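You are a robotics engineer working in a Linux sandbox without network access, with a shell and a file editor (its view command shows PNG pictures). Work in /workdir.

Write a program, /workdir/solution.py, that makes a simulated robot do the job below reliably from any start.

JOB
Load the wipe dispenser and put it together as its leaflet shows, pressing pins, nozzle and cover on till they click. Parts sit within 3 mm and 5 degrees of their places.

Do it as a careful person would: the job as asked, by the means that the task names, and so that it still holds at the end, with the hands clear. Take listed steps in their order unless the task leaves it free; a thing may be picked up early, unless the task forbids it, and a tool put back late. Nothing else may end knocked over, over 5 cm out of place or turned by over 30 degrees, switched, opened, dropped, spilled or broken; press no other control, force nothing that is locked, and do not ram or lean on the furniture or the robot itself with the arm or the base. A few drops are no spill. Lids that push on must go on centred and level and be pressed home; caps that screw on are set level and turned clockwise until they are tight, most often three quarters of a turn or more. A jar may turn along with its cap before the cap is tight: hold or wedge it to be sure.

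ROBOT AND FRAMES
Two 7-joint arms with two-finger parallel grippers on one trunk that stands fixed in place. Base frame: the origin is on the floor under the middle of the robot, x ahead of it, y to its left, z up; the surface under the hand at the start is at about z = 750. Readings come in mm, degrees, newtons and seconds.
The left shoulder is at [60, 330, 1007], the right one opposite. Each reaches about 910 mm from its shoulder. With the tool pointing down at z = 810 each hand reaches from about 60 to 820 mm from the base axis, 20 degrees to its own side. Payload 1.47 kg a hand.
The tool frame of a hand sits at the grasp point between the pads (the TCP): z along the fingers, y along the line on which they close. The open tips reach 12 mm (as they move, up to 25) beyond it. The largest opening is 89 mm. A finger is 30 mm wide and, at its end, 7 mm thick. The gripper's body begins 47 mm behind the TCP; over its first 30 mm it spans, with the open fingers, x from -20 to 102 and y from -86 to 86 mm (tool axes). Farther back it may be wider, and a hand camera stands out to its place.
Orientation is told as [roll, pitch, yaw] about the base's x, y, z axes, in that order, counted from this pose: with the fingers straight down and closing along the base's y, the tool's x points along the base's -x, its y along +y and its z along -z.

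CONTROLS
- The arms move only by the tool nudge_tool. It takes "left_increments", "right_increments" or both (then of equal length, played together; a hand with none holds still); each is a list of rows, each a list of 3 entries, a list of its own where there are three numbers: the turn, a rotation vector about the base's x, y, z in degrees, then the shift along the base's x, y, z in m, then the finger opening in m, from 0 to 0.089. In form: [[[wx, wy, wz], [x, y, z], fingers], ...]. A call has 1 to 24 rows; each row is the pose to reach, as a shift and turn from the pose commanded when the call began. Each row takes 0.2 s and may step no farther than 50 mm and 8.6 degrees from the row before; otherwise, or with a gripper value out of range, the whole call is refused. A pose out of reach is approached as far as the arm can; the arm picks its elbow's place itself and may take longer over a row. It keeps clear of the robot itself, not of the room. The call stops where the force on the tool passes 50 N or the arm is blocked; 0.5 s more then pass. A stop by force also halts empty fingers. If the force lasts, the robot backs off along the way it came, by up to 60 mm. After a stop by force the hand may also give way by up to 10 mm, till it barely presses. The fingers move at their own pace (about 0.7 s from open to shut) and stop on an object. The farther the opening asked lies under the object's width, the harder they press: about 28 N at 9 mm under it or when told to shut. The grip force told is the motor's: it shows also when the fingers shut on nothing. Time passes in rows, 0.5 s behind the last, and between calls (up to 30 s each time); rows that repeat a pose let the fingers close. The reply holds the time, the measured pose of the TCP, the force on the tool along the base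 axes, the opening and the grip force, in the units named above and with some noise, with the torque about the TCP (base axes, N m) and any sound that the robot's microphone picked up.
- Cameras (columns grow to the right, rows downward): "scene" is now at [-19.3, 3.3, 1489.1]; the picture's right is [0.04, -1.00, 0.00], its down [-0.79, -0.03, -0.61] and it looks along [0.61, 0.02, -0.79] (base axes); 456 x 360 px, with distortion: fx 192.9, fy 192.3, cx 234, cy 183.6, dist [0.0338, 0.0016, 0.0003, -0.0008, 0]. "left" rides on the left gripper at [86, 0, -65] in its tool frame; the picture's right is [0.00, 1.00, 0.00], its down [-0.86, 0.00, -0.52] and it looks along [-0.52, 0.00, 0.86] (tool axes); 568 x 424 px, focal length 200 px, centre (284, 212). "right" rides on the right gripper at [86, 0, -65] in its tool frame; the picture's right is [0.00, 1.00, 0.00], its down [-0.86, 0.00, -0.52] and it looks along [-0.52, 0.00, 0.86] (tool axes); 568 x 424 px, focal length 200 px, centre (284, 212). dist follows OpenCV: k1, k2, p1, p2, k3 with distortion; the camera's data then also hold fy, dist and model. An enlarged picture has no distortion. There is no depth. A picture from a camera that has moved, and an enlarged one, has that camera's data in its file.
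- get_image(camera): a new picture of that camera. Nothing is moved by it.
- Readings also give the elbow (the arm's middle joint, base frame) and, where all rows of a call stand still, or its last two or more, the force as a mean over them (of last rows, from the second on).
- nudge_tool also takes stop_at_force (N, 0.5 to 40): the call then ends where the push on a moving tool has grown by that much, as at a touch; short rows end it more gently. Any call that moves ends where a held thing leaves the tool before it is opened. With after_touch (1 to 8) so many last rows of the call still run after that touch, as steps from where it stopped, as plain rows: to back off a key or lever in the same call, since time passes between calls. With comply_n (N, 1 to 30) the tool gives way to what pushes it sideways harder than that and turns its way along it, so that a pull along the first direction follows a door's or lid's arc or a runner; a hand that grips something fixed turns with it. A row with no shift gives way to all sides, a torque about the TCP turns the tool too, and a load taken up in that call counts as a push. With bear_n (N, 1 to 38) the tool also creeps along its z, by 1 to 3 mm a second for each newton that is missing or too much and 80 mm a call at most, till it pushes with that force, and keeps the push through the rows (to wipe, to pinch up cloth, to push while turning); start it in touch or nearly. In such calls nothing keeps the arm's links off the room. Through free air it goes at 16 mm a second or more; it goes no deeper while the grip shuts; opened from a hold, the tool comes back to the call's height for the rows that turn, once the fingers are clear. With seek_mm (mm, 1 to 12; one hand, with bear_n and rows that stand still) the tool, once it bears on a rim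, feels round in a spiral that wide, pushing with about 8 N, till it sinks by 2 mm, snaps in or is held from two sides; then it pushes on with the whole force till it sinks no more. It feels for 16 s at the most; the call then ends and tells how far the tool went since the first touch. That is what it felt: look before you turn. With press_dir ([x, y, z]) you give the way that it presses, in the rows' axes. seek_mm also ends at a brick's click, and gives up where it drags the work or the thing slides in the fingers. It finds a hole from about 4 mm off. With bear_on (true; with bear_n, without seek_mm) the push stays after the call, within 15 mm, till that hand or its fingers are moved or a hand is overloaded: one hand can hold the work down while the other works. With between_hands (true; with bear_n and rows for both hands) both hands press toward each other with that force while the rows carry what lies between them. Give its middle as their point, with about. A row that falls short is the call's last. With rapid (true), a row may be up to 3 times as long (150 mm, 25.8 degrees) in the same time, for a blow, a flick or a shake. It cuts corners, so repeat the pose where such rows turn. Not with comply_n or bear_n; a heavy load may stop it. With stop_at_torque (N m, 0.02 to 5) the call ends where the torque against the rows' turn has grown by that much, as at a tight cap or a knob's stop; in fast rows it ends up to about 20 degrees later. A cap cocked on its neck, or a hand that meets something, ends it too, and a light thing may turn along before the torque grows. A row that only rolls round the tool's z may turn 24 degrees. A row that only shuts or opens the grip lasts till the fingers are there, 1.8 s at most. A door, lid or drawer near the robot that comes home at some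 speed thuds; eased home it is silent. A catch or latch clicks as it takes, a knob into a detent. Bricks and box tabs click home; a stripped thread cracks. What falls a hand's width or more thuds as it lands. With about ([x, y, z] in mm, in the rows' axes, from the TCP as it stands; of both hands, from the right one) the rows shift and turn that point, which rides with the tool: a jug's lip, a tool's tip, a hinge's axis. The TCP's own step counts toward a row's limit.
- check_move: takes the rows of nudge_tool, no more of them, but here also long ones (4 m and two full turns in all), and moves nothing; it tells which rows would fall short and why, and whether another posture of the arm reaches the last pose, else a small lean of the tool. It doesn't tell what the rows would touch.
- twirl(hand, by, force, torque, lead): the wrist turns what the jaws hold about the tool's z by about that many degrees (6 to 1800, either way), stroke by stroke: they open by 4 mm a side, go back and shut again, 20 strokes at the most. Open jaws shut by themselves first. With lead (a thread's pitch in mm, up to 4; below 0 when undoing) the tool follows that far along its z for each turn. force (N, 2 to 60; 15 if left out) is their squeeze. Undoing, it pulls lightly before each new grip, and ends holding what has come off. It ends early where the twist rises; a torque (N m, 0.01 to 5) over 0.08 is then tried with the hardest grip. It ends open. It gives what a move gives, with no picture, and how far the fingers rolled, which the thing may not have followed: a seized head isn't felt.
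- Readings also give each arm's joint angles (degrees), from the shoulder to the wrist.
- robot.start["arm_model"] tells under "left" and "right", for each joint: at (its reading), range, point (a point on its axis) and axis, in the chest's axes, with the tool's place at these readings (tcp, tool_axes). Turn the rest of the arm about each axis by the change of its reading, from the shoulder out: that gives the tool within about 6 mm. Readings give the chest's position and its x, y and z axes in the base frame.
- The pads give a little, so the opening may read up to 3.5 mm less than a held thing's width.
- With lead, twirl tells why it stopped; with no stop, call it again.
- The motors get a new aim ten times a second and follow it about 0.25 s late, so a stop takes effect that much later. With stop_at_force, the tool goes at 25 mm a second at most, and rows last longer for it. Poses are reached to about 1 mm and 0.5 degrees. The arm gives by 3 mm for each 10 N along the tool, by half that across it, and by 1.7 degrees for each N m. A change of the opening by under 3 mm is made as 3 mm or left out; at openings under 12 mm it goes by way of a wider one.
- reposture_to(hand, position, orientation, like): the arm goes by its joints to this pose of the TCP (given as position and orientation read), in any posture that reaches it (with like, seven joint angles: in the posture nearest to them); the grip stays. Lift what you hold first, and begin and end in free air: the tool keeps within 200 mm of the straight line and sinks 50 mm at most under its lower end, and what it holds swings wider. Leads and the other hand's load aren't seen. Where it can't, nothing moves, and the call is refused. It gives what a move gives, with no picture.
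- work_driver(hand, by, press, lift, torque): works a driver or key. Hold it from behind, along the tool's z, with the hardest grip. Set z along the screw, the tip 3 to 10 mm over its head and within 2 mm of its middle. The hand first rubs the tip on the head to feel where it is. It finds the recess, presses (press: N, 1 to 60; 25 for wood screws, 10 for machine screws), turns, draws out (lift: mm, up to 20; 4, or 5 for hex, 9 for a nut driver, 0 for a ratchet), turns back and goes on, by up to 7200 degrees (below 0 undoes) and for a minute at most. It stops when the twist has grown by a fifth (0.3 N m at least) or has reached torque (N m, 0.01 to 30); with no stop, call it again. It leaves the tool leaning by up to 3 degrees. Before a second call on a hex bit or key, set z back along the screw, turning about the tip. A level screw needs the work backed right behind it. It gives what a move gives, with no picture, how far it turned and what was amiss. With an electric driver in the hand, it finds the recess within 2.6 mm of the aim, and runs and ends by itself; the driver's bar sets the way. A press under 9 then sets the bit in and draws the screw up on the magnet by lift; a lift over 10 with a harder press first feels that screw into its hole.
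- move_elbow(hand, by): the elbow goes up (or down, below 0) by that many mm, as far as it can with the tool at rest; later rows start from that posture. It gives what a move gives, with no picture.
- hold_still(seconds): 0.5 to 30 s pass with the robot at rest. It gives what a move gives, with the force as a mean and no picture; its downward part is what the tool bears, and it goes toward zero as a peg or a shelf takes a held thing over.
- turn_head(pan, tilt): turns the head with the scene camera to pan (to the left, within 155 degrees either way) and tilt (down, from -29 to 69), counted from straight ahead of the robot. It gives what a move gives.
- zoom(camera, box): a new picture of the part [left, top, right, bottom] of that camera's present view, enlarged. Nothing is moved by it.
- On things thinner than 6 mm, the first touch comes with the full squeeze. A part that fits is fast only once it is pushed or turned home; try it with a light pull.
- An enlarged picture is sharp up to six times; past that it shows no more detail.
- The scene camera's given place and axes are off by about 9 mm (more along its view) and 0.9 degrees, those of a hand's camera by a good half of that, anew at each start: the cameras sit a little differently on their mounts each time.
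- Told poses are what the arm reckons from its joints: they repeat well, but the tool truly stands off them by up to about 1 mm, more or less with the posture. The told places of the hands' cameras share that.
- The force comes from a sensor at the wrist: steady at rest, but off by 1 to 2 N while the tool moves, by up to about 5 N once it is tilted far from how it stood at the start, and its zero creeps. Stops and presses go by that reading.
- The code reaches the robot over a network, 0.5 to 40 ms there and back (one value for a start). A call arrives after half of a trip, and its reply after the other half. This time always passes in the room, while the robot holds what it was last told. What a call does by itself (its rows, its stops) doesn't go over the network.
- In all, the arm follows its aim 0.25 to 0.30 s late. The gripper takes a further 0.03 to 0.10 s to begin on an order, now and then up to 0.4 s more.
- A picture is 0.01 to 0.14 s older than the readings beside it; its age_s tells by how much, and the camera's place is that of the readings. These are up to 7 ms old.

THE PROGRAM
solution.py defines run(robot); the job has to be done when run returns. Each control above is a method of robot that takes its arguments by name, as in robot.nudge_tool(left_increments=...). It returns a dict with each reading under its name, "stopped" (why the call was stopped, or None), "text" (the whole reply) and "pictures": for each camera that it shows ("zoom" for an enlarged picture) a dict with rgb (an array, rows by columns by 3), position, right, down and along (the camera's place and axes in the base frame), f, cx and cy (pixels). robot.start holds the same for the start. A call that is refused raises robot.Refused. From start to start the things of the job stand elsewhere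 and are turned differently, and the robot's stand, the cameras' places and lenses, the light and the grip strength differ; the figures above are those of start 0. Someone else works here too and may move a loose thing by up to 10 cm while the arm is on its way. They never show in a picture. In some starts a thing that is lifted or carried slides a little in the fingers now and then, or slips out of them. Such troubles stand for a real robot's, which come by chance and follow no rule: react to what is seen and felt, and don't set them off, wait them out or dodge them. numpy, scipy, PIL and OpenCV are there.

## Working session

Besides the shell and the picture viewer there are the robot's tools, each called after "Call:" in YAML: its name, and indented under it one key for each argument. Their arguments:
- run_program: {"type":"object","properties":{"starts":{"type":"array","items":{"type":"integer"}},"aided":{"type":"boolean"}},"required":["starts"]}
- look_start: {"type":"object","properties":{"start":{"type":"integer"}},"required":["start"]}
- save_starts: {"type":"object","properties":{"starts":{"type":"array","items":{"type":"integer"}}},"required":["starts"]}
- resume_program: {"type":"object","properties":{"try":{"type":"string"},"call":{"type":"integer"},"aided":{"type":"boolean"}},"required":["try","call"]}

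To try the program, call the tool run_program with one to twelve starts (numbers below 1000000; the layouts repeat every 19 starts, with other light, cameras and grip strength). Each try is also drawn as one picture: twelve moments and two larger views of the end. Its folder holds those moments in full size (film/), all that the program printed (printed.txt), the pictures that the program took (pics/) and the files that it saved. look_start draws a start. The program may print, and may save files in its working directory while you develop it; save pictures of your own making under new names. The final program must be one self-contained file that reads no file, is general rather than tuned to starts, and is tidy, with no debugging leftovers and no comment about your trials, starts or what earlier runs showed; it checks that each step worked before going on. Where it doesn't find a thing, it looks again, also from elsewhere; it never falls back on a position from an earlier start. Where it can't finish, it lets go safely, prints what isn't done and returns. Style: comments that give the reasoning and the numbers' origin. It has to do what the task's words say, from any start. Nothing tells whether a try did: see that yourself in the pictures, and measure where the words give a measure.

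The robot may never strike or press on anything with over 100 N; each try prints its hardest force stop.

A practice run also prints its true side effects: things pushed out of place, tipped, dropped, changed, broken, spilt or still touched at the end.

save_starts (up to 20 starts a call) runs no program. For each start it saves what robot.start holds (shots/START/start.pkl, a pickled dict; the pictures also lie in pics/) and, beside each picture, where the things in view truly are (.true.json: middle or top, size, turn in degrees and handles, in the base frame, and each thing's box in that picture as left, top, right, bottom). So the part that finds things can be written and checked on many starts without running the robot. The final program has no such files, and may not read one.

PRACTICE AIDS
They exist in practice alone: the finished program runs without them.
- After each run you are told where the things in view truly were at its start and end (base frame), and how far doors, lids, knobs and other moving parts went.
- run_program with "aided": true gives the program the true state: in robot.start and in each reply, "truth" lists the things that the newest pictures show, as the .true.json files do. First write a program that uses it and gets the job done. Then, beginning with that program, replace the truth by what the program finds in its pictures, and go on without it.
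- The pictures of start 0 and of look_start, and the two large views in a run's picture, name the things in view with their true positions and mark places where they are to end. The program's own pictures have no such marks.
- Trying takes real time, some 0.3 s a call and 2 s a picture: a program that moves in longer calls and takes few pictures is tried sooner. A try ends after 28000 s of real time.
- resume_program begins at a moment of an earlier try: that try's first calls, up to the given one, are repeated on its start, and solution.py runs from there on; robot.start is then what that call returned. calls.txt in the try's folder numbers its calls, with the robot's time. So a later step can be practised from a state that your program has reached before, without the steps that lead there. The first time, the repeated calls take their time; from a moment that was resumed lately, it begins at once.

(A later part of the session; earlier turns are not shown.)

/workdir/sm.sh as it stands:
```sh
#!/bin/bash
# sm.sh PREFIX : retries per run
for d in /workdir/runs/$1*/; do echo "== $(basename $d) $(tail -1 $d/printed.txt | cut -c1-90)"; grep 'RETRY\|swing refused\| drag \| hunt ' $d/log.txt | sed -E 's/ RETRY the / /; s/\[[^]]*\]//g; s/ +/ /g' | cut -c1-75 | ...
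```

Call:
run_program:
  starts: [116,119,121,124,131,114,115,117,118,122,128,129]

```text
start 116: the program ran to its end; ended at 617 s after 434 calls; force stops 0; side effects: wd pin3 is still touched; picture: runs/036_start116/film.png
truly, at the start (base frame, mm): moisture pad middle [560.0, 225.0, 775.0], turned -90.0 degrees; wipe refill middle [451.0, 231.0, 770.0], turned -70.0 degrees; wipe refill middle [308.0, 251.0, 770.0], turned -98.0 degrees; weight plate middle [365.0, -206.0, 769.0], turned 8.0 degrees; side window middle [455.0, 376.0, 792.0], turned 0.0 degrees; side window middle [455.0, 336.0, 792.0], turned 0.0 degrees; dispenser lid middle [579.0, -267.0, 773.0], turned -117.0 degrees; corner pin middle [286.0, -129.0, 763.0], turned -95.0 degrees; corner pin middle [397.0, -327.0, 770.0], turned -10.0 degrees; corner pin middle [483.0, -377.0, 770.0], turned -4.0 degrees; corner pin middle [479.0, -229.0, 770.0], turned -71.0 degrees; nozzle middle [286.0, 138.0, 765.0], turned -81.0 degrees; nozzle cover middle [319.0, -340.0, 775.0], turned -61.0 degrees; dispenser case middle [500.0, 10.0, 798.0], turned -90.0 degrees; dispenser parts board middle [455.0, 10.0, 764.0], turned -90.0 degrees; dispenser leaflet middle [721.0, 50.0, 883.0], turned -90.0 degrees
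truly, at the end (base frame, mm): moisture pad middle [501.0, 10.0, 779.0], turned 90.0 degrees; wipe refill middle [500.0, 11.0, 792.0], turned 90.0 degrees; wipe refill middle [500.0, 10.0, 808.0], turned 90.0 degrees; weight plate middle [501.0, 10.0, 823.0], turned 90.0 degrees; side window middle [463.0, 10.0, 804.0], turned -90.0 degrees; side window middle [537.0, 10.0, 804.0], turned -90.0 degrees; dispenser lid middle [501.0, 10.0, 839.0], turned 90.0 degrees; corner pin middle [471.0, -65.0, 837.0], turned 22.0 degrees; corner pin middle [529.0, 85.0, 838.0], turned 23.0 degrees; corner pin middle [529.0, -65.0, 837.0], turned -48.0 degrees; corner pin middle [517.0, -185.0, 891.0], turned -67.0 degrees; nozzle middle [286.0, 138.0, 765.0], turned -79.0 degrees; nozzle cover middle [319.0, -340.0, 775.0], turned -61.0 degrees; dispenser case middle [500.0, 10.0, 798.0], turned -90.0 degrees; dispenser parts board middle [455.0, 10.0, 764.0], turned -90.0 degrees; wet wipe middle [729.0, -236.0, 759.0], its own corners [[740.0, -217.0, 756.0], [775.0, -194.0, 753.0], [680.0, -283.0, 772.0], [688.0, -295.0, 750.0]], 27% lying open
truly, parts that move: navy bottle lid turns from 0 (shut) to 150 (open) degrees: -0 at the start, -0 to -0 on the way, -0 at the end
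FAILED at 10 Retry(Retry('the left arm fell short by 191 mm'))

start 119: the program ran to its end; ended at 854 s after 592 calls; force stops 0; side effects: none; picture: runs/036_start119/film.png
truly, at the start (base frame, mm): moisture pad middle [710.0, 325.0, 775.0], turned -90.0 degrees; wipe refill middle [610.0, 325.0, 770.0], turned -90.0 degrees; wipe refill middle [488.0, 375.0, 770.0], turned 6.0 degrees; weight plate middle [533.0, 190.0, 769.0], turned 1.0 degrees; side window middle [605.0, 476.0, 792.0], turned 0.0 degrees; side window middle [605.0, 436.0, 792.0], turned 0.0 degrees; dispenser lid middle [700.0, -115.0, 773.0], turned -90.0 degrees; corner pin middle [572.0, -98.0, 770.0], turned -117.0 degrees; corner pin middle [460.0, -123.0, 770.0], turned -55.0 degrees; corner pin middle [553.0, -63.0, 770.0], turned -150.0 degrees; corner pin middle [627.0, -225.0, 770.0], turned 167.0 degrees; nozzle middle [522.0, -141.0, 770.0], turned -7.0 degrees; nozzle cover middle [547.0, -207.0, 775.0], turned 10.0 degrees; dispenser case middle [650.0, 110.0, 798.0], turned -90.0 degrees; dispenser parts board middle [605.0, 110.0, 764.0], turned -90.0 degrees
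truly, at the end (base frame, mm): moisture pad middle [651.0, 110.0, 779.0], turned -90.0 degrees; wipe refill middle [651.0, 110.0, 792.0], turned -90.0 degrees; wipe refill middle [651.0, 111.0, 808.0], turned -90.0 degrees; weight plate middle [650.0, 110.0, 823.0], turned 90.0 degrees; side window middle [614.0, 110.0, 804.0], turned 90.0 degrees; side window middle [687.0, 110.0, 804.0], turned 90.0 degrees; dispenser lid middle [650.0, 110.0, 839.0], turned -90.0 degrees; corner pin middle [621.0, 185.0, 837.0], turned 79.0 degrees; corner pin middle [621.0, 35.0, 838.0], turned -44.0 degrees; corner pin middle [679.0, 185.0, 837.0], turned 102.0 degrees; corner pin middle [679.0, 35.0, 838.0], turned -91.0 degrees; nozzle middle [650.0, 110.0, 851.0], turned 54.0 degrees; nozzle cover middle [650.0, 110.0, 863.0], turned 130.0 degrees
truly, parts that move: navy bottle lid turns from 0 (shut) to 150 (open) degrees: -0 at the start, -0 to -0 on the way, -0 at the end
DONE

start 121: the program ran to its end; ended at 714 s after 530 calls; force stops 0; side effects: none; picture: runs/036_start121/film.png
truly, at the start (base frame, mm): moisture pad middle [560.0, 225.0, 775.0], turned -90.0 degrees; wipe refill middle [478.0, 178.0, 770.0], turned 102.0 degrees; wipe refill middle [340.0, 296.0, 770.0], turned 66.0 degrees; weight plate middle [353.0, 41.0, 769.0], turned -132.0 degrees; side window middle [455.0, 376.0, 792.0], turned 0.0 degrees; side window middle [455.0, 336.0, 792.0], turned 0.0 degrees; dispenser lid middle [550.0, -215.0, 773.0], turned -90.0 degrees; corner pin middle [463.0, -372.0, 770.0], turned 60.0 degrees; corner pin middle [335.0, -268.0, 770.0], turned -142.0 degrees; corner pin middle [375.0, -89.0, 770.0], turned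 131.0 degrees; corner pin middle [315.0, -227.0, 770.0], turned 102.0 degrees; nozzle middle [390.0, -168.0, 770.0], turned 45.0 degrees; nozzle cover middle [404.0, -372.0, 775.0], turned -7.0 degrees; dispenser case middle [500.0, 10.0, 798.0], turned -90.0 degrees; dispenser parts board middle [455.0, 10.0, 764.0], turned -90.0 degrees; dispenser leaflet middle [721.0, 50.0, 883.0], turned -90.0 degrees
truly, at the end (base frame, mm): moisture pad middle [501.0, 9.0, 779.0], turned -90.0 degrees; wipe refill middle [501.0, 9.0, 792.0], turned -90.0 degrees; wipe refill middle [500.0, 10.0, 808.0], turned 90.0 degrees; weight plate middle [500.0, 10.0, 823.0], turned -90.0 degrees; side window middle [464.0, 10.0, 804.0], turned 90.0 degrees; side window middle [537.0, 10.0, 804.0], turned -90.0 degrees; dispenser lid middle [500.0, 10.0, 839.0], turned -90.0 degrees; corner pin middle [472.0, -65.0, 838.0], turned 60.0 degrees; corner pin middle [530.0, 85.0, 837.0], turned 70.0 degrees; corner pin middle [530.0, -65.0, 838.0], turned -60.0 degrees; corner pin middle [472.0, 85.0, 837.0], turned -59.0 degrees; nozzle middle [500.0, 10.0, 851.0], turned 29.0 degrees; nozzle cover middle [500.0, 10.0, 863.0], turned 10.0 degrees; dispenser case middle [501.0, 10.0, 798.0], turned -90.0 degrees
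DONE

start 124: the program ran to its end; ended at 900 s after 637 calls; force stops 0; side effects: none; picture: runs/036_start124/film.png
truly, at the start (base frame, mm): moisture pad middle [560.0, 225.0, 775.0], turned -90.0 degrees; wipe refill middle [363.0, 215.0, 770.0], turned -5.0 degrees; wipe refill middle [351.0, 333.0, 770.0], turned -97.0 degrees; weight plate middle [371.0, -111.0, 769.0], turned -111.0 degrees; side window middle [455.0, 376.0, 792.0], turned 0.0 degrees; side window middle [455.0, 336.0, 792.0], turned 0.0 degrees; dispenser lid middle [559.0, -282.0, 773.0], turned -103.0 degrees; corner pin middle [463.0, -354.0, 770.0], turned -115.0 degrees; corner pin middle [356.0, -365.0, 770.0], turned 124.0 degrees; corner pin middle [370.0, -325.0, 770.0], turned 71.0 degrees; corner pin middle [421.0, -300.0, 770.0], turned 164.0 degrees; nozzle middle [285.0, 145.0, 765.0], turned 7.0 degrees; nozzle cover middle [304.0, -327.0, 775.0], turned -13.0 degrees; dispenser case middle [500.0, 10.0, 798.0], turned -90.0 degrees; dispenser parts board middle [455.0, 10.0, 764.0], turned -90.0 degrees; dispenser leaflet middle [721.0, 50.0, 883.0], turned -90.0 degrees
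truly, at the end (base frame, mm): moisture pad middle [500.0, 10.0, 779.0], turned -90.0 degrees; wipe refill middle [500.0, 10.0, 808.0], turned 90.0 degrees; wipe refill middle [500.0, 10.0, 792.0], turned -90.0 degrees; weight plate middle [500.0, 11.0, 823.0], turned 90.0 degrees; side window middle [463.0, 10.0, 804.0], turned -90.0 degrees; side window middle [536.0, 11.0, 804.0], turned 90.0 degrees; dispenser lid middle [500.0, 10.0, 839.0], turned -90.0 degrees; corner pin middle [529.0, -65.0, 838.0], turned 149.0 degrees; corner pin middle [528.0, 85.0, 838.0], turned -18.0 degrees; corner pin middle [471.0, -65.0, 838.0], turned 24.0 degrees; corner pin middle [470.0, 85.0, 838.0], turned 46.0 degrees; nozzle middle [500.0, 10.0, 851.0], turned 106.0 degrees; nozzle cover middle [500.0, 10.0, 863.0], turned 24.0 degrees; dispenser case middle [500.0, 10.0, 798.0], turned -90.0 degrees
truly, parts that move: navy bottle lid turns from 0 (shut) to 150 (open) degrees: -0 at the start, -0 to -0 on the way, -0 at the end
DONE

start 131: the program ran to its end; ended at 859 s after 571 calls; force stops 1, the hardest at 199 N; side effects: none; picture: runs/036_start131/film.png
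truly, at the start (base frame, mm): moisture pad middle [610.0, 225.0, 775.0], turned -90.0 degrees; wipe refill middle [510.0, 225.0, 770.0], turned -90.0 degrees; wipe refill middle [424.0, 186.0, 770.0], turned -108.0 degrees; weight plate middle [377.0, -77.0, 769.0], turned -150.0 degrees; side window middle [505.0, 376.0, 792.0], turned 0.0 degrees; side window middle [505.0, 336.0, 792.0], turned 0.0 degrees; dispenser lid middle [620.0, -233.0, 770.0], turned 6.0 degrees; corner pin middle [527.0, -367.0, 770.0], turned 11.0 degrees; corner pin middle [652.0, 1.0, 770.0], turned -31.0 degrees; corner pin middle [397.0, 64.0, 770.0], turned 103.0 degrees; corner pin middle [388.0, 25.0, 770.0], turned 128.0 degrees; nozzle middle [349.0, -242.0, 770.0], turned -89.0 degrees; nozzle cover middle [424.0, -305.0, 775.0], turned 52.0 degrees; dispenser case middle [550.0, 10.0, 798.0], turned -90.0 degrees; dispenser parts board middle [505.0, 10.0, 764.0], turned -90.0 degrees
truly, at the end (base frame, mm): moisture pad middle [550.0, 9.0, 779.0], turned 89.0 degrees; wipe refill middle [548.0, 10.0, 808.0], turned 88.0 degrees; wipe refill middle [549.0, 9.0, 792.0], turned -91.0 degrees; weight plate middle [548.0, 10.0, 823.0], turned 88.0 degrees; side window middle [512.0, 10.0, 804.0], turned 88.0 degrees; side window middle [585.0, 8.0, 804.0], turned 88.0 degrees; dispenser lid middle [548.0, 9.0, 839.0], turned 88.0 degrees; corner pin middle [580.0, 83.0, 838.0], turned 49.0 degrees; corner pin middle [522.0, 85.0, 837.0], turned -60.0 degrees; corner pin middle [517.0, -65.0, 838.0], turned -52.0 degrees; corner pin middle [575.0, -66.0, 838.0], turned -52.0 degrees; nozzle middle [548.0, 9.0, 851.0], turned 48.0 degrees; nozzle cover middle [548.0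, 9.0, 863.0], turned -140.0 degrees
truly, parts that move: navy bottle lid turns from 0 (shut) to 150 (open) degrees: -0 at the start, -0 to -0 on the way, -0 at the end; navy bottle lid turns from 0 (shut) to 150 (open) degrees: -0 at the start, -0 to -0 on the way, -0 at the end; navy bottle lid turns from 0 (shut) to 150 (open) degrees: -0 at the start, -0 to -0 on the way, -0 at the end
DONE

start 114: the program ran to its end; ended at 800 s after 565 calls; force stops 0; side effects: none; picture: runs/036_start114/film.png
truly, at the start (base frame, mm): moisture pad middle [660.0, 225.0, 775.0], turned -90.0 degrees; wipe refill middle [567.0, 189.0, 770.0], turned 68.0 degrees; wipe refill middle [461.0, 248.0, 770.0], turned 91.0 degrees; weight plate middle [447.0, 62.0, 769.0], turned -80.0 degrees; side window middle [555.0, 376.0, 792.0], turned 0.0 degrees; side window middle [555.0, 336.0, 792.0], turned 0.0 degrees; dispenser lid middle [665.0, -280.0, 773.0], turned 127.0 degrees; corner pin middle [585.0, -122.0, 770.0], turned 21.0 degrees; corner pin middle [492.0, -208.0, 770.0], turned -105.0 degrees; corner pin middle [460.0, -155.0, 770.0], turned 113.0 degrees; corner pin middle [485.0, -95.0, 770.0], turned 27.0 degrees; nozzle middle [398.0, -121.0, 770.0], turned 172.0 degrees; nozzle cover middle [488.0, -286.0, 775.0], turned -179.0 degrees; dispenser case middle [600.0, 10.0, 798.0], turned -90.0 degrees; dispenser parts board middle [555.0, 10.0, 764.0], turned -90.0 degrees; dispenser leaflet middle [821.0, 50.0, 883.0], turned -90.0 degrees
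truly, at the end (base frame, mm): moisture pad middle [601.0, 9.0, 779.0], turned -90.0 degrees; wipe refill middle [601.0, 9.0, 792.0], turned 90.0 degrees; wipe refill middle [600.0, 10.0, 808.0], turned 90.0 degrees; weight plate middle [600.0, 10.0, 823.0], turned 90.0 degrees; side window middle [564.0, 9.0, 804.0], turned -90.0 degrees; side window middle [637.0, 10.0, 804.0], turned -90.0 degrees; dispenser lid middle [600.0, 9.0, 839.0], turned -90.0 degrees; corner pin middle [571.0, 85.0, 838.0], turned 63.0 degrees; corner pin middle [571.0, -65.0, 838.0], turned -154.0 degrees; corner pin middle [629.0, -65.0, 838.0], turned -64.0 degrees; corner pin middle [629.0, 85.0, 838.0], turned 167.0 degrees; nozzle middle [600.0, 9.0, 851.0], turned -126.0 degrees; nozzle cover middle [600.0, 9.0, 863.0], turned 133.0 degrees
truly, parts that move: navy bottle lid turns from 0 (shut) to 150 (open) degrees: -0 at the start, -0 to -0 on the way, -0 at the end
DONE

start 115: the program ran to its end; ended at 721 s after 524 calls; force stops 0; side effects: none; picture: runs/036_start115/film.png
truly, at the start (base frame, mm): moisture pad middle [660.0, 175.0, 775.0], turned -90.0 degrees; wipe refill middle [433.0, 149.0, 770.0], turned -85.0 degrees; wipe refill middle [450.0, 293.0, 770.0], turned 0.0 degrees; weight plate middle [477.0, -46.0, 769.0], turned -122.0 degrees; side window middle [555.0, 326.0, 792.0], turned 0.0 degrees; side window middle [555.0, 286.0, 792.0], turned 0.0 degrees; dispenser lid middle [671.0, -336.0, 773.0], turned -123.0 degrees; corner pin middle [460.0, 62.0, 770.0], turned 73.0 degrees; corner pin middle [442.0, -269.0, 770.0], turned -80.0 degrees; corner pin middle [583.0, -172.0, 770.0], turned 43.0 degrees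; corner pin middle [506.0, -424.0, 770.0], turned -115.0 degrees; nozzle middle [403.0, -188.0, 770.0], turned -16.0 degrees; nozzle cover middle [426.0, -391.0, 775.0], turned 32.0 degrees; dispenser case middle [600.0, -40.0, 798.0], turned -90.0 degrees; dispenser parts board middle [555.0, -40.0, 764.0], turned -90.0 degrees
truly, at the end (base frame, mm): moisture pad middle [600.0, -40.0, 779.0], turned 90.0 degrees; wipe refill middle [600.0, -40.0, 792.0], turned -90.0 degrees; wipe refill middle [601.0, -40.0, 808.0], turned -90.0 degrees; weight plate middle [600.0, -40.0, 823.0], turned 90.0 degrees; side window middle [637.0, -40.0, 804.0], turned 90.0 degrees; side window middle [564.0, -41.0, 804.0], turned 90.0 degrees; dispenser lid middle [601.0, -40.0, 839.0], turned -90.0 degrees; corner pin middle [629.0, 35.0, 837.0], turned -116.0 degrees; corner pin middle [572.0, -115.0, 837.0], turned -103.0 degrees; corner pin middle [571.0, 35.0, 837.0], turned -62.0 degrees; corner pin middle [630.0, -115.0, 838.0], turned -65.0 degrees; nozzle middle [601.0, -40.0, 851.0], turned -125.0 degrees; nozzle cover middle [601.0, -40.0, 863.0], turned -160.0 degrees
DONE

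start 117: the program ran to its end; ended at 774 s after 535 calls; force stops 0; side effects: none; picture: runs/036_start117/film.png
truly, at the start (base frame, mm): moisture pad middle [560.0, 175.0, 775.0], turned -90.0 degrees; wipe refill middle [335.0, 313.0, 770.0], turned 40.0 degrees; wipe refill middle [345.0, 130.0, 770.0], turned -14.0 degrees; weight plate middle [344.0, -142.0, 769.0], turned 24.0 degrees; side window middle [455.0, 326.0, 792.0], turned 0.0 degrees; side window middle [455.0, 286.0, 792.0], turned 0.0 degrees; dispenser lid middle [525.0, -242.0, 773.0], turned -95.0 degrees; corner pin middle [345.0, -27.0, 770.0], turned 129.0 degrees; corner pin middle [296.0, -355.0, 770.0], turned 85.0 degrees; corner pin middle [387.0, -233.0, 770.0], turned 117.0 degrees; corner pin middle [468.0, -408.0, 770.0], turned 119.0 degrees; nozzle middle [321.0, -253.0, 770.0], turned 146.0 degrees; nozzle cover middle [408.0, -405.0, 775.0], turned -128.0 degrees; dispenser case middle [500.0, -40.0, 798.0], turned -90.0 degrees; dispenser parts board middle [455.0, -40.0, 764.0], turned -90.0 degrees; dispenser leaflet middle [721.0, 0.0, 883.0], turned -90.0 degrees
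truly, at the end (base frame, mm): moisture pad middle [501.0, -40.0, 779.0], turned 90.0 degrees; wipe refill middle [500.0, -39.0, 792.0], turned -90.0 degrees; wipe refill middle [500.0, -39.0, 808.0], turned 90.0 degrees; weight plate middle [500.0, -40.0, 823.0], turned -90.0 degrees; side window middle [537.0, -40.0, 804.0], turned -90.0 degrees; side window middle [464.0, -40.0, 804.0], turned -90.0 degrees; dispenser lid middle [500.0, -40.0, 839.0], turned 90.0 degrees; corner pin middle [471.0, 35.0, 837.0], turned 119.0 degrees; corner pin middle [471.0, -115.0, 838.0], turned 35.0 degrees; corner pin middle [529.0, -115.0, 838.0], turned -44.0 degrees; corner pin middle [529.0, 35.0, 838.0], turned 72.0 degrees; nozzle middle [500.0, -40.0, 851.0], turned -60.0 degrees; nozzle cover middle [500.0, -40.0, 863.0], turned 48.0 degrees; dispenser case middle [500.0, -40.0, 798.0], turned -90.0 degrees; dispenser parts board middle [455.0, -40.0, 764.0], turned -90.0 degrees
truly, parts that move: navy bottle lid turns from 0 (shut) to 150 (open) degrees: -0 at the start, -0 to -0 on the way, -0 at the end
DONE

start 118: the program ran to its end; ended at 423 s after 292 calls; force stops 0; side effects: none; picture: runs/036_start118/film.png
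truly, at the start (base frame, mm): moisture pad middle [560.0, 175.0, 775.0], turned -90.0 degrees; wipe refill middle [474.0, 134.0, 770.0], turned -93.0 degrees; wipe refill middle [373.0, 164.0, 770.0], turned 89.0 degrees; weight plate middle [354.0, -94.0, 769.0], turned 113.0 degrees; side window middle [455.0, 326.0, 792.0], turned 0.0 degrees; side window middle [455.0, 286.0, 792.0], turned 0.0 degrees; dispenser lid middle [550.0, -265.0, 773.0], turned -90.0 degrees; corner pin middle [307.0, -229.0, 770.0], turned 120.0 degrees; corner pin middle [505.0, -376.0, 770.0], turned 54.0 degrees; corner pin middle [483.0, -153.0, 770.0], turned 30.0 degrees; corner pin middle [355.0, -347.0, 770.0], turned -121.0 degrees; nozzle middle [317.0, -292.0, 770.0], turned 34.0 degrees; nozzle cover middle [331.0, -407.0, 775.0], turned 133.0 degrees; dispenser case middle [500.0, -40.0, 798.0], turned -90.0 degrees; dispenser parts board middle [455.0, -40.0, 764.0], turned -90.0 degrees; dispenser leaflet middle [721.0, 0.0, 883.0], turned -90.0 degrees
truly, at the end (base frame, mm): moisture pad middle [501.0, -40.0, 779.0], turned -90.0 degrees; wipe refill middle [501.0, -39.0, 792.0], turned 90.0 degrees; wipe refill middle [500.0, -39.0, 808.0], turned -90.0 degrees; weight plate middle [500.0, -40.0, 823.0], turned 90.0 degrees; side window middle [537.0, -40.0, 804.0], turned -90.0 degrees; side window middle [464.0, -40.0, 804.0], turned -90.0 degrees; dispenser lid middle [501.0, -40.0, 839.0], turned -90.0 degrees; corner pin middle [305.0, -230.0, 770.0], turned -150.0 degrees; corner pin middle [506.0, -377.0, 770.0], turned -35.0 degrees; corner pin middle [484.0, -155.0, 770.0], turned -59.0 degrees; corner pin middle [529.0, -115.0, 837.0], turned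 72.0 degrees; nozzle middle [317.0, -292.0, 770.0], turned 35.0 degrees; nozzle cover middle [331.0, -407.0, 775.0], turned 133.0 degrees; dispenser case middle [500.0, -40.0, 798.0], turned -90.0 degrees; dispenser parts board middle [455.0, -40.0, 764.0], turned -90.0 degrees; dispenser leaflet middle [721.0, 0.0, 883.0], turned -90.0 degrees
FAILED at 8 Retry(Retry('the left arm fell short by 188 mm'))

start 122: the program ran to its end; ended at 871 s after 640 calls; force stops 0; side effects: wd pin1 is still touched; picture: runs/036_start122/film.png
truly, at the start (base frame, mm): moisture pad middle [560.0, 175.0, 775.0], turned -90.0 degrees; wipe refill middle [460.0, 175.0, 770.0], turned -90.0 degrees; wipe refill middle [324.0, 265.0, 770.0], turned 68.0 degrees; weight plate middle [291.0, -109.0, 768.0], turned 88.0 degrees; side window middle [455.0, 326.0, 792.0], turned 0.0 degrees; side window middle [455.0, 286.0, 792.0], turned 0.0 degrees; dispenser lid middle [550.0, -265.0, 773.0], turned -90.0 degrees; corner pin middle [423.0, 4.0, 770.0], turned -59.0 degrees; corner pin middle [418.0, -235.0, 770.0], turned -144.0 degrees; corner pin middle [402.0, -307.0, 770.0], turned -47.0 degrees; corner pin middle [348.0, -183.0, 770.0], turned -114.0 degrees; nozzle middle [403.0, -144.0, 770.0], turned 114.0 degrees; nozzle cover middle [473.0, -402.0, 775.0], turned -66.0 degrees; dispenser case middle [500.0, -40.0, 798.0], turned -90.0 degrees; dispenser parts board middle [455.0, -40.0, 764.0], turned -90.0 degrees; dispenser leaflet middle [721.0, 0.0, 883.0], turned -90.0 degrees
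truly, at the end (base frame, mm): moisture pad middle [467.0, 25.0, 779.0], turned 96.0 degrees; wipe refill middle [468.0, 25.0, 792.0], turned 96.0 degrees; wipe refill middle [469.0, 25.0, 808.0], turned -84.0 degrees; weight plate middle [470.0, 26.0, 823.0], turned 97.0 degrees; side window middle [505.0, 26.0, 804.0], turned -84.0 degrees; side window middle [432.0, 18.0, 804.0], turned -84.0 degrees; dispenser lid middle [556.0, -148.0, 773.0], turned 91.0 degrees; corner pin middle [620.0, -118.0, 763.0], turned -173.0 degrees; corner pin middle [350.0, -351.0, 1010.0], turned 106.0 degrees; corner pin middle [402.0, -307.0, 770.0], turned -47.0 degrees; corner pin middle [348.0, -183.0, 770.0], turned -114.0 degrees; nozzle middle [403.0, -144.0, 770.0], turned 114.0 degrees; nozzle cover middle [473.0, -402.0, 775.0], turned -66.0 degrees; dispenser case middle [468.0, 22.0, 798.0], turned -84.0 degrees; dispenser parts board middle [455.0, -40.0, 764.0], turned -90.0 degrees; dispenser leaflet middle [721.0, 0.0, 883.0], turned -90.0 degrees
truly, parts that move: navy bottle lid turns from 0 (shut) to 150 (open) degrees: -0 at the start, -0 to -0 on the way, -0 at the end
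FAILED at 7 Retry(Retry('the case is not to be seen'))

start 128: the program ran to its end; ended at 804 s after 560 calls; force stops 0; side effects: none; picture: runs/036_start128/film.png
truly, at the start (base frame, mm): moisture pad middle [560.0, 175.0, 775.0], turned -90.0 degrees; wipe refill middle [460.0, 175.0, 770.0], turned -90.0 degrees; wipe refill middle [369.0, 208.0, 770.0], turned 85.0 degrees; weight plate middle [329.0, 16.0, 769.0], turned 36.0 degrees; side window middle [455.0, 326.0, 792.0], turned 0.0 degrees; side window middle [455.0, 286.0, 792.0], turned 0.0 degrees; dispenser lid middle [522.0, -310.0, 773.0], turned 93.0 degrees; corner pin middle [395.0, -75.0, 770.0], turned 135.0 degrees; corner pin middle [274.0, -324.0, 763.0], turned 174.0 degrees; corner pin middle [409.0, -411.0, 770.0], turned 122.0 degrees; corner pin middle [463.0, -160.0, 770.0], turned -131.0 degrees; nozzle middle [335.0, -377.0, 770.0], turned 162.0 degrees; nozzle cover middle [411.0, -198.0, 775.0], turned -12.0 degrees; dispenser case middle [500.0, -40.0, 798.0], turned -90.0 degrees; dispenser parts board middle [455.0, -40.0, 764.0], turned -90.0 degrees; dispenser leaflet middle [721.0, 0.0, 883.0], turned -90.0 degrees
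truly, at the end (base frame, mm): moisture pad middle [500.0, -41.0, 779.0], turned -90.0 degrees; wipe refill middle [500.0, -40.0, 792.0], turned -90.0 degrees; wipe refill middle [500.0, -39.0, 808.0], turned 90.0 degrees; weight plate middle [500.0, -40.0, 823.0], turned 90.0 degrees; side window middle [537.0, -40.0, 804.0], turned 90.0 degrees; side window middle [464.0, -40.0, 804.0], turned -90.0 degrees; dispenser lid middle [500.0, -40.0, 839.0], turned -90.0 degrees; corner pin middle [529.0, 35.0, 837.0], turned -23.0 degrees; corner pin middle [529.0, -115.0, 838.0], turned 146.0 degrees; corner pin middle [471.0, -115.0, 837.0], turned 56.0 degrees; corner pin middle [471.0, 35.0, 837.0], turned 147.0 degrees; nozzle cover middle [500.0, -40.0, 863.0], turned -26.0 degrees; dispenser case middle [500.0, -40.0, 798.0], turned -90.0 degrees; dispenser parts board middle [455.0, -40.0, 764.0], turned -90.0 degrees
DONE

start 129: the program ran to its end; ended at 739 s after 539 calls; force stops 0; side effects: none; picture: runs/036_start129/film.png
truly, at the start (base frame, mm): moisture pad middle [610.0, 175.0, 775.0], turned -90.0 degrees; wipe refill middle [513.0, 158.0, 770.0], turned 71.0 degrees; wipe refill middle [392.0, 183.0, 770.0], turned -95.0 degrees; weight plate middle [418.0, -10.0, 769.0], turned -24.0 degrees; side window middle [505.0, 326.0, 792.0], turned 0.0 degrees; side window middle [505.0, 286.0, 792.0], turned 0.0 degrees; dispenser lid middle [600.0, -265.0, 773.0], turned -90.0 degrees; corner pin middle [404.0, -159.0, 770.0], turned -47.0 degrees; corner pin middle [502.0, -415.0, 770.0], turned 171.0 degrees; corner pin middle [548.0, -398.0, 770.0], turned 163.0 degrees; corner pin middle [533.0, -166.0,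 770.0], turned 50.0 degrees; nozzle middle [453.0, -214.0, 770.0], turned 122.0 degrees; nozzle cover middle [372.0, -357.0, 775.0], turned 123.0 degrees; dispenser case middle [550.0, -40.0, 798.0], turned -90.0 degrees; dispenser parts board middle [505.0, -40.0, 764.0], turned -90.0 degrees; dispenser leaflet middle [771.0, 0.0, 883.0], turned -90.0 degrees
truly, at the end (base frame, mm): moisture pad middle [551.0, -41.0, 779.0], turned 90.0 degrees; wipe refill middle [551.0, -41.0, 792.0], turned 90.0 degrees; wipe refill middle [551.0, -41.0, 808.0], turned 90.0 degrees; weight plate middle [551.0, -41.0, 823.0], turned -90.0 degrees; side window middle [587.0, -40.0, 804.0], turned 90.0 degrees; side window middle [514.0, -40.0, 804.0], turned -90.0 degrees; dispenser lid middle [551.0, -40.0, 839.0], turned 90.0 degrees; corner pin middle [579.0, -115.0, 838.0], turned -68.0 degrees; corner pin middle [580.0, 35.0, 837.0], turned 104.0 degrees; corner pin middle [521.0, -115.0, 838.0], turned -36.0 degrees; corner pin middle [522.0, 35.0, 838.0], turned 66.0 degrees; nozzle middle [551.0, -40.0, 851.0], turned 86.0 degrees; nozzle cover middle [551.0, -40.0, 863.0], turned -9.0 degrees; dispenser case middle [550.0, -40.0, 798.0], turned -90.0 degrees; dispenser parts board middle [505.0, -40.0, 764.0], turned -90.0 degrees
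DONE
```

```bash
cd /workdir; ./sm.sh 036; cat tr.sh lg.sh
```

```text
== 036_start114 DONE
 90 wipe refill slipped out of the fingers; 288 corner pin slipped out of the fingers; 359 swing refused ; 481 fingers missed the nozzle;
== 036_start115 DONE
 330 corner pin slipped out of the fingers;
== 036_start116 FAILED at 10 Retry(Retry('the left arm fell short by 191 mm'))
 407 corner pin is not where it was; 422 RETRY no free way for the left arm; 424 left arm fell short by 128 mm; 426 left arm fell short by 191 mm; 428 left arm fell short by 191 mm; 430 left arm fell short by 191 mm; 432 left arm fell short by 191 mm; 434 left arm fell short by 191 mm;
== 036_start117 DONE
 426 swing refused ;
== 036_start118 FAILED at 8 Retry(Retry('the left arm fell short by 188 mm'))
 278 fingers met something beside the corner pin; 280 left arm fell short by 188 mm; 282 left arm fell short by 188 mm; 284 left arm fell short by 188 mm; 286 left arm fell short by 188 mm; 288 left arm fell short by 188 mm; 290 left arm fell short by 188 mm; 292 left arm fell short by 188 mm;
== 036_start119 DONE
 219 lid is not where it was; 448 fingers missed the corner pin;
== 036_start121 DONE
 110 wipe refill is not where it was; 456 fingers missed the nozzle;
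== 036_start122 FAILED at 7 Retry(Retry('the case is not to be seen'))
 454 corner pin is not in its seat; 472 hunt corner pin 0.38 3; 532 case is not to be seen; 550 case is not to be seen; 568 case is not to be seen; 586 case is not to be seen; 604 case is not to be seen; 622 case is not to be seen; 640 case is not to be seen;
== 036_start124 DONE
 94 wipe refill slipped out of the fingers; 107 hunt wipe refill 0.91 3; 249 corner pin slipped out of the fingers; 263 hunt corner pin 0.98 3; 403 corner pin slipped out of the fingers; 546 fingers missed the nozzle;
== 036_start128 DONE

== 036_start129 DONE
 453 nozzle is not where it was;
== 036_start131 DONE
 267 right arm fell short by 6 mm; 391 drag corner pin ; 400 corner pin lies where the fingers do not fit; 404 drag corner pin ; 410 corner pin lies where the fingers do not fit; 414 drag corner pin ; 420 corner pin lies where the fingers do not fit; 424 drag corner pin ; 430 corner pin lies where the fingers do not fit;
#!/bin/bash
# tr.sh RUN from to : compact trace
f=$(ls -d /workdir/runs/$1*/log.txt | tail -1)
awk -v a=$2 -v b=$3 '$1+0>=a && $1+0<=b' $f | sed -E 's/      \. / /; s/\{.stop_at_force.: /f/; s/\((right|left) hand\)//; s/the force on the tool changed.*measured one/touch/; s/the force on the tool changed.*$/touch/; s/; the commanded pose.*one//; s/stopped in row/stop/; s/ +/ /g' | { if [ -z "$Q" ]; then sed -E 's/ q \[[^]]*\]//'; else cat; fi; } | cut -c1-${W:-150}
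#!/bin/bash
# lg.sh RUN [from to] : log without the move trace
f=$(ls -d /workdir/runs/$1*/log.txt | tail -1)
if [ -n "$2" ]; then awk -v a=$2 -v b=${3:-99999} '$1+0>=a && $1+0<=b || $1+0==0' $f | cut -c1-${W:-170}; else grep -v '     \. ' $f | cut -c1-${W:-150}; fi
```

```bash
cd /workdir && for s in 116 118; do echo == $s; grep -n "RETRY" runs/036_start$s/log.txt | head -3; n=$(grep -n "fell short by" runs/036_start$s/log.txt | head -1 | cut -d: -f1); sed -n "$((n-32)),$((n+22))p" runs/036_start$s/log.txt | cut -c1-260; done
```

```text
== 116
539: 407 RETRY the corner pin is not where it was
558: 422 RETRY no free way for the left arm
583: 424 RETRY the left arm fell short by 128 mm
 417      . l 4  [493.3 -222.9 805.1 | 0.0 53.0 -156.8] F [-0.63  0.94  0.62] w 31.9 0.1 q [72, 61, -10, 63, -49, 67, 115] 
 418 near [547.3 -199.7 768.7 | 177.3 89.9 20.5] 0.83
 419      . l 3  [499.6 -219.9 799.7 | -0.1 53.0 -156.8] F [-0.55  1.18  0.94] w 31.9 0.1 q [72, 62, -11, 62, -49, 66, 115] 
 420      . l 7 {'stop_at_force': 4.0} [513.6 -214.8 788.7 | 0.0 52.9 -156.8] F [-2.   0.7  3.5] w 31.9 0.6 q [70, 64, -11, 62, -49, 64, 115] 
 421      . l 4  [514.1 -213.8 789.1 | 0.0 53.0 -156.7] F [-2.    1.09  3.58] w 15.6 27.9 q [70, 63, -11, 62, -49, 64, 115] 
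 421 gripped 15.6 27.9 [-0.04 -0.14 -1.36]
 422      . l 6  [514.0 -214.1 827.4 | 0.0 53.0 -156.8] F [-0.89  1.44  0.88] w 15.6 28.0 q [70, 59, -11, 63, -49, 66, 112] 
 422 RETRY no free way for the left arm
 423      . l 8  [513.9 -213.8 905.0 | 0.0 52.9 -156.8] F [-0.8  1.4  0.8] w 15.6 28.1 q [71, 52, -11, 63, -48, 70, 107] 
 424      . l 6  [497.2 -193.6 910.1 | -0.1 53.0 -156.8] F [-0.7  1.7  1.7] w 15.6 27.5 q [72, 46, -11, 74, -49, 68, 110] 
 424 time_s: 605.3
left_position: [497.2, -193.6, 910.1]
left_orientation: [-0.1, 53.0, -156.8]
left_wrist_force: [-0.7, 1.7, 1.7]
left_ft_torque: [-0.23, 0.13, -0.22]
left_grip_width: 15.6
left_gripper_force: 27.5
left_joint angles: [72.4, 45.7, -11.4, 73.6, -49.3, 68.3, 109.9]
left_elbow: [144.0, 98.9, 1175.0]
left hand out of reach, approached as far as the arm can: row 1 (row 1: the arm would meet the other arm; short by 9.0 mm and 0.0 degrees)
right_position: [350.0, -349.9, 1040.0]
right_orientation: [0.0, -0.2, -59.9]
right_wrist_force: [-0.5, 0.7, -0.1]
right_ft_torque: [-0.09, -0.08, 0.0]
right_grip_width: 23.2
right_gripper_force: 0.1
right_joint angles: [-1.3, -37.5, -1.8, 137.8, -1.3, 79.6, -122.6]
right_elbow: [-77.1, -328.0, 1270.9]
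left joints allow a turn about the tool's z of: [10.0, -70.0]
chest position: [-0.2, 0.0, 1007.1]
chest axes: [[1.0, 0.0, 0.0], [0.0, 1.0, 0.0], [0.0, 0.0, 1.0]]
head pan, tilt: [1.4, 57.2]
 424 RETRY the left arm fell short by 128 mm
 425      . l 2  [497.4 -194.0 910.7 | 0.0 52.9 -156.8] F [-0.7  1.1  0.8] w 15.6 28.1 q [72, 46, -11, 73, -49, 68, 110] 
 426      . l 7  [497.4 -194.0 910.7 | 0.0 52.9 -156.8] F [-0.7  1.1  0.8] w 15.6 28.3 q [72, 46, -11, 73, -49, 68, 110] 
 426 time_s: 607.6
left_position: [497.4, -194.0, 910.7]
left_orientation: [0.0, 52.9, -156.8]
left_wrist_force: [-0.7, 1.1, 0.8]
left_ft_torque: [-0.15, 0.03, -0.14]
left_grip_width: 15.6
left_gripper_force: 28.3
left_joint angles: [72.4, 45.7, -11.4, 73.4, -49.3, 68.4, 109.8]
left_elbow: [144.0, 98.9, 1175.0]
left hand out of reach, approached as far as the arm can: row 1 (row 1: the arm would meet the other arm; short by 34.0 mm and 0.0 degrees)
right_position: [350.0, -349.9, 1040.0]
right_orientation: [0.0, -0.2, -59.9]
right_wrist_force: [-0.5, 0.5, -0.2]
right_ft_torque: [-0.07, -0.08, 0.0]
right_grip_width: 23.2
right_gripper_force: 0.0
right_joint angles: [-1.3, -37.6, -1.8, 137.8, -1.3, 79.6, -122.6]
right_elbow: [-77.1, -328.0, 1270.9]
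left joints allow a turn about the tool's z of: [10.0, -70.0]
chest position: [-0.2, 0.0, 1007.1]
== 118
354: 278 RETRY the fingers met something beside the corner pin
379: 280 RETRY the left arm fell short by 188 mm
405: 282 RETRY the left arm fell short by 188 mm
 274      . l 4  [445.8 -177.7 805.7 | 0.0 53.0 -149.2] F [-0.75  0.   -1.32] w 31.9 0.3 q [71, 53, -3, 76, -53, 73, 126] 
 275 near [496.2 -147.7 769.0 | -175.9 89.9 34.9] 0.82
 276      . l 3  [451.4 -174.5 800.7 | 0.1 53.0 -149.2] F [-1.3  -0.2   0.52] w 31.9 0.6 q [70, 53, -3, 76, -53, 72, 126] 
 277      . l 7 {'stop_at_force': 4.0} [454.6 -173.1 798.0 | -0.1 53.1 -149.3] F [-0.1  0.9 -1.1] w 31.9 0.1 q [70, 53, -3, 76, -53, 72, 126] stopped in row 4 (left hand): the force on the tool changed by as much as was asked; the commanded pose now li
 277 touch at pick [10.5  6.8 -9.9]
 278      . l 6 {'stop_at_force': 4.0} [454.9 -173.3 797.9 | 0.0 53.0 -149.3] F [-0.5  0.6 -0.9] w 31.9 0.0 q [70, 53, -3, 76, -53, 72, 126] stopped in row 3 (left hand): the force on the tool changed by as much as was asked; the commanded pose now li
 278 touch at pick [10.2  7.  -9.8]
 278 RETRY the fingers met something beside the corner pin
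 279      . l 10  [454.1 -173.1 914.5 | 0.0 53.0 -149.3] F [-1.2  0.1 -1.6] w 31.9 0.1 q [80, 43, -17, 77, -43, 75, 114] 
 280      . l 7  [454.2 -173.1 914.4 | 0.0 53.0 -149.3] F [-1.3  0.  -1.6] w 31.9 0.1 q [80, 43, -17, 77, -43, 75, 114] 
 280 time_s: 395.9
left_position: [454.2, -173.1, 914.4]
left_orientation: [0.0, 53.0, -149.3]
left_wrist_force: [-1.3, 0.0, -1.6]
left_ft_torque: [0.09, -0.27, -0.11]
left_grip_width: 31.9
left_gripper_force: 0.1
left_joint angles: [79.5, 43.4, -16.6, 77.0, -43.0, 74.6, 114.4]
left_elbow: [117.9, 99.0, 1185.0]
left hand out of reach, approached as far as the arm can: row 1 (row 1: the arm would meet the other arm; short by 34.0 mm and 0.0 degrees)
right_position: [349.7, -350.2, 1039.9]
right_orientation: [0.0, -0.1, -59.8]
right_wrist_force: [-0.2, 0.3, -0.2]
right_ft_torque: [-0.03, -0.04, 0.0]
right_grip_width: 56.4
right_gripper_force: 0.0
right_joint angles: [-1.9, -37.5, -1.5, 137.7, -1.0, 79.7, -123.1]
right_elbow: [-77.1, -327.0, 1271.0]
left joints allow a turn about the tool's z of: [40.0, -70.0]
chest position: [0.0, 0.0, 1006.9]
chest axes: [[1.0, 0.0, 0.0], [0.0, 1.0, 0.0], [0.0, 0.0, 1.0]]
head pan, tilt: [-8.9, 56.1]
 280 RETRY the left arm fell short by 188 mm
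 281      . l 2  [454.2 -173.0 914.4 | 0.0 53.0 -149.3] F [-1.2  0.1 -1.6] w 31.9 0.1 q [80, 43, -17, 77, -43, 75, 114] 
 281 pick corner pin right [500.4 -382.5 788.0 | 0.0 -0.0 -125.4] 16 32 None
 282      . l 7  [454.2 -173.0 914.4 | 0.0 53.0 -149.3] F [-1.2  0.  -1.6] w 31.9 0.0 q [80, 43, -17, 77, -43, 75, 114] 
 282 time_s: 400.1
left_position: [454.2, -173.0, 914.4]
left_orientation: [0.0, 53.0, -149.3]
left_wrist_force: [-1.2, 0.0, -1.6]
left_ft_torque: [0.09, -0.26, -0.11]
left_grip_width: 31.9
left_gripper_force: 0.0
left_joint angles: [79.5, 43.4, -16.6, 77.0, -43.0, 74.6, 114.4]
left_elbow: [117.9, 99.0, 1185.0]
left hand out of reach, approached as far as the arm can: row 1 (row 1: the arm would meet the other arm; short by 34.0 mm and 0.0 degrees)
right_position: [349.7, -350.2, 1039.9]
right_orientation: [0.0, -0.1, -59.8]
right_wrist_force: [-0.1, 0.2, -0.3]
right_ft_torque: [0.0, -0.03, -0.01]
right_grip_width: 56.4
right_gripper_force: 0.0
right_joint angles: [-1.9, -37.5, -1.5, 137.7, -1.0, 79.7, -123.1]
right_elbow: [-77.1, -327.0, 1271.0]
left joints allow a turn about the tool's z of: [40.0, -70.0]
```

```bash
cd /workdir && grep -n "stopped in row\|blocked" runs/036_start131/log.txt | grep -v "as much as was asked" | cut -c1-400; grep -n -i "199\|force stop" runs/036_start131/printed.txt runs/036_start131/calls.txt | head; W=190 ./tr.sh 036_start131 385 440
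```

```text
329: 266      . r 3  [576.7 -63.1 875.2 | 0.5 1.1 160.5] F [ -6.21 -14.97  51.58] w 0.0 21.3 q [29, 26, -2, 98, 0, 56, 47] stopped in row 3 (right hand): the force on the tool passed its limit at 199 N (the readings are from after th heard: snap
runs/036_start131/calls.txt:131:131 199.8 s nudge_tool
runs/036_start131/calls.txt:132:132 199.8 s zoom
runs/036_start131/calls.txt:199:199 297.2 s nudge_tool
 385 l 3 [577.8 84.8 880.0 | -0.6 0.9 120.0] F [-1.39 0.14 17.73] w 0.0 22.4 
 385 press 880.0 [-1.270e+00 1.000e-02 1.807e+01] [-0.6 0.3] False
 386 l 3 [577.9 84.6 879.6 | -0.7 0.8 120.1] F [-2.27 1.28 20.47] w 0.0 22.2 
 386 press 879.6 [-2.15 1.15 20.81] [-0.5 0.1] False
 387 l 3 [578.2 84.6 879.1 | -0.8 1.0 120.1] F [-2.32 1.17 22.69] w 0.0 22.1 
 387 press 879.1 [-2.2 1.04 23.03] [-0.2 0.1] False
 388 l 3 [578.3 84.6 878.9 | -0.8 1.0 120.1] F [-2.95 1.49 24.48] w 0.0 22.0 
 388 press 878.9 [-2.83 1.36 24.82] [-0.1 0.1] False
 389 l 3 [577.9 84.9 875.1 | -0.9 1.2 120.1] F [ 0.5 -0.37 20.87] w 0.0 22.2 heard: snap
 389 press 875.1 [ 0.62 -0.5 21.21] [-0.5 0.4] True
 390 l 6 [578.5 85.1 929.9 | 0.1 -0.0 120.1] F [-0.25 0.3 -0.31] w 0.0 23.1 
 391 in case [-74.9 28.6 61.7 | -0.0 -0.2 0.0] 1.0
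 391 STATE 10
 391 drag corner pin [663.6 -6.0 770.3 | -179.8 90.0 -28.9] [ -51.3 -140.95 0. ]
 392 l 0 reposture [349.4 350.4 1039.7 | 0.1 -0.1 60.1] F [-0.1 0. -0.4] w 0.0 23.1 
 393 l 3 [349.9 350.1 1039.7 | 0.1 -0.1 60.1] F [-0.07 0.14 -0.52] w 0.0 22.6 
 394 r 0 reposture [652.0 0.0 860.8 | 0.0 -0.1 -20.0] F [ 0.5 1.3 -0.2] w 24.4 0.2 
 395 r 3 [652.1 1.0 858.6 | 0.0 -0.1 -20.0] F [0.71 0.99 0. ] w 0.0 19.9 
 396 far [662.3 -6.8 770.2 | -177.6 90.0 -27.1] 1.0
 397 r 3 [651.8 -0.1 823.8 | 0.0 -0.1 -20.0] F [ 0.79 0.85 -0.86] w 0.0 19.6 
 398 r 20 f2} [652.0 0.3 801.5 | -0.0 -0.0 -20.0] F [0.6 0.4 0.9] w 0.0 22.3 stop 17 : touch
 399 r 21 {'bear_n': 4, 'press_dir': [0, 0, -1]} [600.7 -140.4 786.2 | 0.2 -0.0 -20.1] F [1. 3.5 4.7] w 0.0 19.4 
 400 r 7 [600.3 -141.2 853.9 | 0.0 -0.1 -20.0] F [ 0.4 0.67 -0.14] w 0.0 19.7 
 400 RETRY the corner pin lies where the fingers do not fit
 401 r 6 [600.4 -141.0 939.9 | 0.0 -0.1 -20.0] F [ 0.4 0.9 -0.1] w 0.0 19.6 
 402 r 0 reposture [663.3 -170.7 961.1 | 0.2 12.0 -24.9] F [ 0.6 0.6 -0.3] w 0.0 19.7 
 403 r 3 [663.3 -170.8 961.2 | 0.2 11.9 -24.9] F [ 0.38 1. -0.51] w 0.0 20.1 
 404 spot corner pin [656.4 -15.9 770.2 | -0.3 90.0 154.0] 0.94
 404 found corner pin [656.4 -15.9 770.2 | -0.3 90.0 154.0]
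 404 drag corner pin [656.4 -15.9 770.2 | -0.3 90.0 154.0] [ -51.3 -140.95 0. ]
 405 r 7 [644.0 -9.6 858.4 | 0.1 0.0 -20.2] F [ 0.6 1.16 -0.37] w 0.0 19.8 
 406 far [656.9 -16.0 770.1 | 136.8 90.0 -68.8] 1.0
 407 r 3 [644.0 -10.4 823.6 | 0.1 0.0 -20.2] F [ 0.5 1.02 -0.56] w 0.0 20.4 
 408 r 20 f2} [644.8 -10.2 801.6 | 0.1 0.1 -20.2] F [0.5 0.6 0.6] w 0.0 22.4 stop 17 : touch
 409 r 21 {'bear_n': 4, 'press_dir': [0, 0, -1]} [593.4 -150.3 786.2 | 0.3 0.1 -20.2] F [0.6 3.8 4.6] w 0.0 20.2 
 410 r 7 [593.0 -151.5 854.0 | 0.1 0.0 -20.2] F [ 0.39 0.87 -0.28] w 0.0 20.2 
 410 RETRY the corner pin lies where the fingers do not fit
 411 r 6 [593.0 -151.7 939.6 | 0.1 0.0 -20.2] F [ 0.9 0.8 -0.5] w 0.0 20.5 
 412 r 0 reposture [657.5 -181.1 960.9 | -0.1 11.8 -24.9] F [ 0.5 1.2 -0.6] w 0.0 20.2 
 413 r 3 [657.3 -181.0 961.0 | -0.1 11.7 -24.9] F [ 0.44 1.19 -0.53] w 0.0 19.7 
 414 spot corner pin [652.4 -24.2 770.2 | 174.1 90.0 -29.8] 0.94
 414 found corner pin [652.4 -24.2 770.2 | 174.1 90.0 -29.8]
 414 drag corner pin [652.4 -24.2 770.2 | 174.1 90.0 -29.8] [ -51.3 -140.95 0. ]
 415 r 7 [640.0 -19.0 858.3 | 0.2 0.1 -19.9] F [ 0.8 1.39 -0.5 ] w 0.0 20.4 
 416 far [652.7 -24.1 770.1 | 169.5 90.0 -35.0] 0.95
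 417 r 3 [640.3 -18.5 823.4 | 0.2 0.1 -19.9] F [ 0.77 1.3 -0.89] w 0.0 20.2 
 418 r 20 f2} [640.6 -18.8 801.7 | 0.2 0.1 -19.9] F [0.4 0.7 0.4] w 0.0 20.2 stop 17 : touch
 419 r 21 {'bear_n': 4, 'press_dir': [0, 0, -1]} [589.3 -158.3 786.1 | 0.5 0.1 -19.9] F [1.4 4.1 4.6] w 0.0 19.9 
 420 r 7 [588.3 -159.4 853.0 | 0.2 0.1 -19.9] F [ 0.2 0.92 -0.17] w 0.0 20.2 
 420 RETRY the corner pin lies where the fingers do not fit
 421 r 6 [588.5 -159.9 939.9 | 0.2 0.1 -19.9] F [ 1.1 0.7 -0.2] w 0.0 20.1 
 422 r 0 reposture [652.8 -189.1 961.5 | 0.1 12.1 -24.9] F [-0.1 1.2 0.3] w 0.0 19.8 
 423 r 3 [652.8 -189.1 961.1 | 0.0 12.2 -24.9] F [ 0.34 1.13 -0.23] w 0.0 19.8 
 424 spot corner pin [646.5 -36.4 770.3 | -177.9 90.0 -21.1] 0.9
 424 found corner pin [646.5 -36.4 770.3 | -177.9 90.0 -21.1]
 424 drag corner pin [646.5 -36.4 770.3 | -177.9 90.0 -21.1] [ -26.05 -147.72 0. ]
 425 r 7 [634.1 -31.3 858.7 | -0.1 -0.2 -20.2] F [ 0.95 1.45 -0.33] w 0.0 20.1 
 426 far [647.3 -36.7 770.2 | 178.0 90.0 -25.1] 1.0
 427 r 3 [633.7 -31.0 823.2 | -0.1 -0.2 -20.2] F [ 0.84 1.11 -0.54] w 0.0 20.4 
 428 r 20 f2} [634.5 -30.6 801.8 | -0.1 -0.2 -20.2] F [0.9 1.1 1. ] w 0.0 21.5 stop 17 : touch
 429 r 21 {'bear_n': 4, 'press_dir': [0, 0, -1]} [608.6 -178.0 786.0 | 0.2 -0.1 -20.1] F [0.8 4.4 3.7] w 0.0 19.8 
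 430 r 7 [607.9 -179.1 854.1 | 0.1 -0.2 -20.1] F [ 0.73 1.08 -0.13] w 0.0 20.2 
 430 RETRY the corner pin lies where the fingers do not fit
 431 r 6 [607.9 -178.7 939.5 | 0.1 -0.2 -20.1] F [ 0.2 1.2 -0.6] w 0.0 20.3 
 432 r 0 reposture [672.6 -208.7 960.7 | -0.1 12.0 -24.9] F [ 0.5 1.8 -0.2] w 0.0 20.1 
 433 r 3 [672.5 -208.7 960.9 | -0.2 12.0 -24.9] F [ 0.47 1.8 -0.05] w 0.0 20.0 
 435 spot corner pin [643.5 -42.7 770.2 | -5.0 90.0 162.1] 0.81
 435 found corner pin [643.5 -42.7 770.2 | -5.0 90.0 162.1]
 435 pick corner pin right [618.2 -36.9 791.2 | 0.0 15.0 -12.8] 16 32 None
 436 r 7 [643.1 -42.9 888.0 | 0.3 15.0 -12.9] F [ 0.14 1.57 -0.27] w 32.1 0.0 
 437 far [644.7 -42.7 770.1 | -16.0 90.0 150.5] 0.82
 438 r 4 [626.1 -38.1 818.3 | -0.2 14.8 -13.6] F [ 0.34 1.6 -0.84] w 32.1 0.1 
 439 near [644.7 -42.6 770.4 | -163.4 90.0 2.9] 0.83
 440 r 3 [624.7 -37.7 810.6 | 0.2 15.0 -13.5] F [ 0.3 1.28 -0.46] w 32.1 0.1 
```

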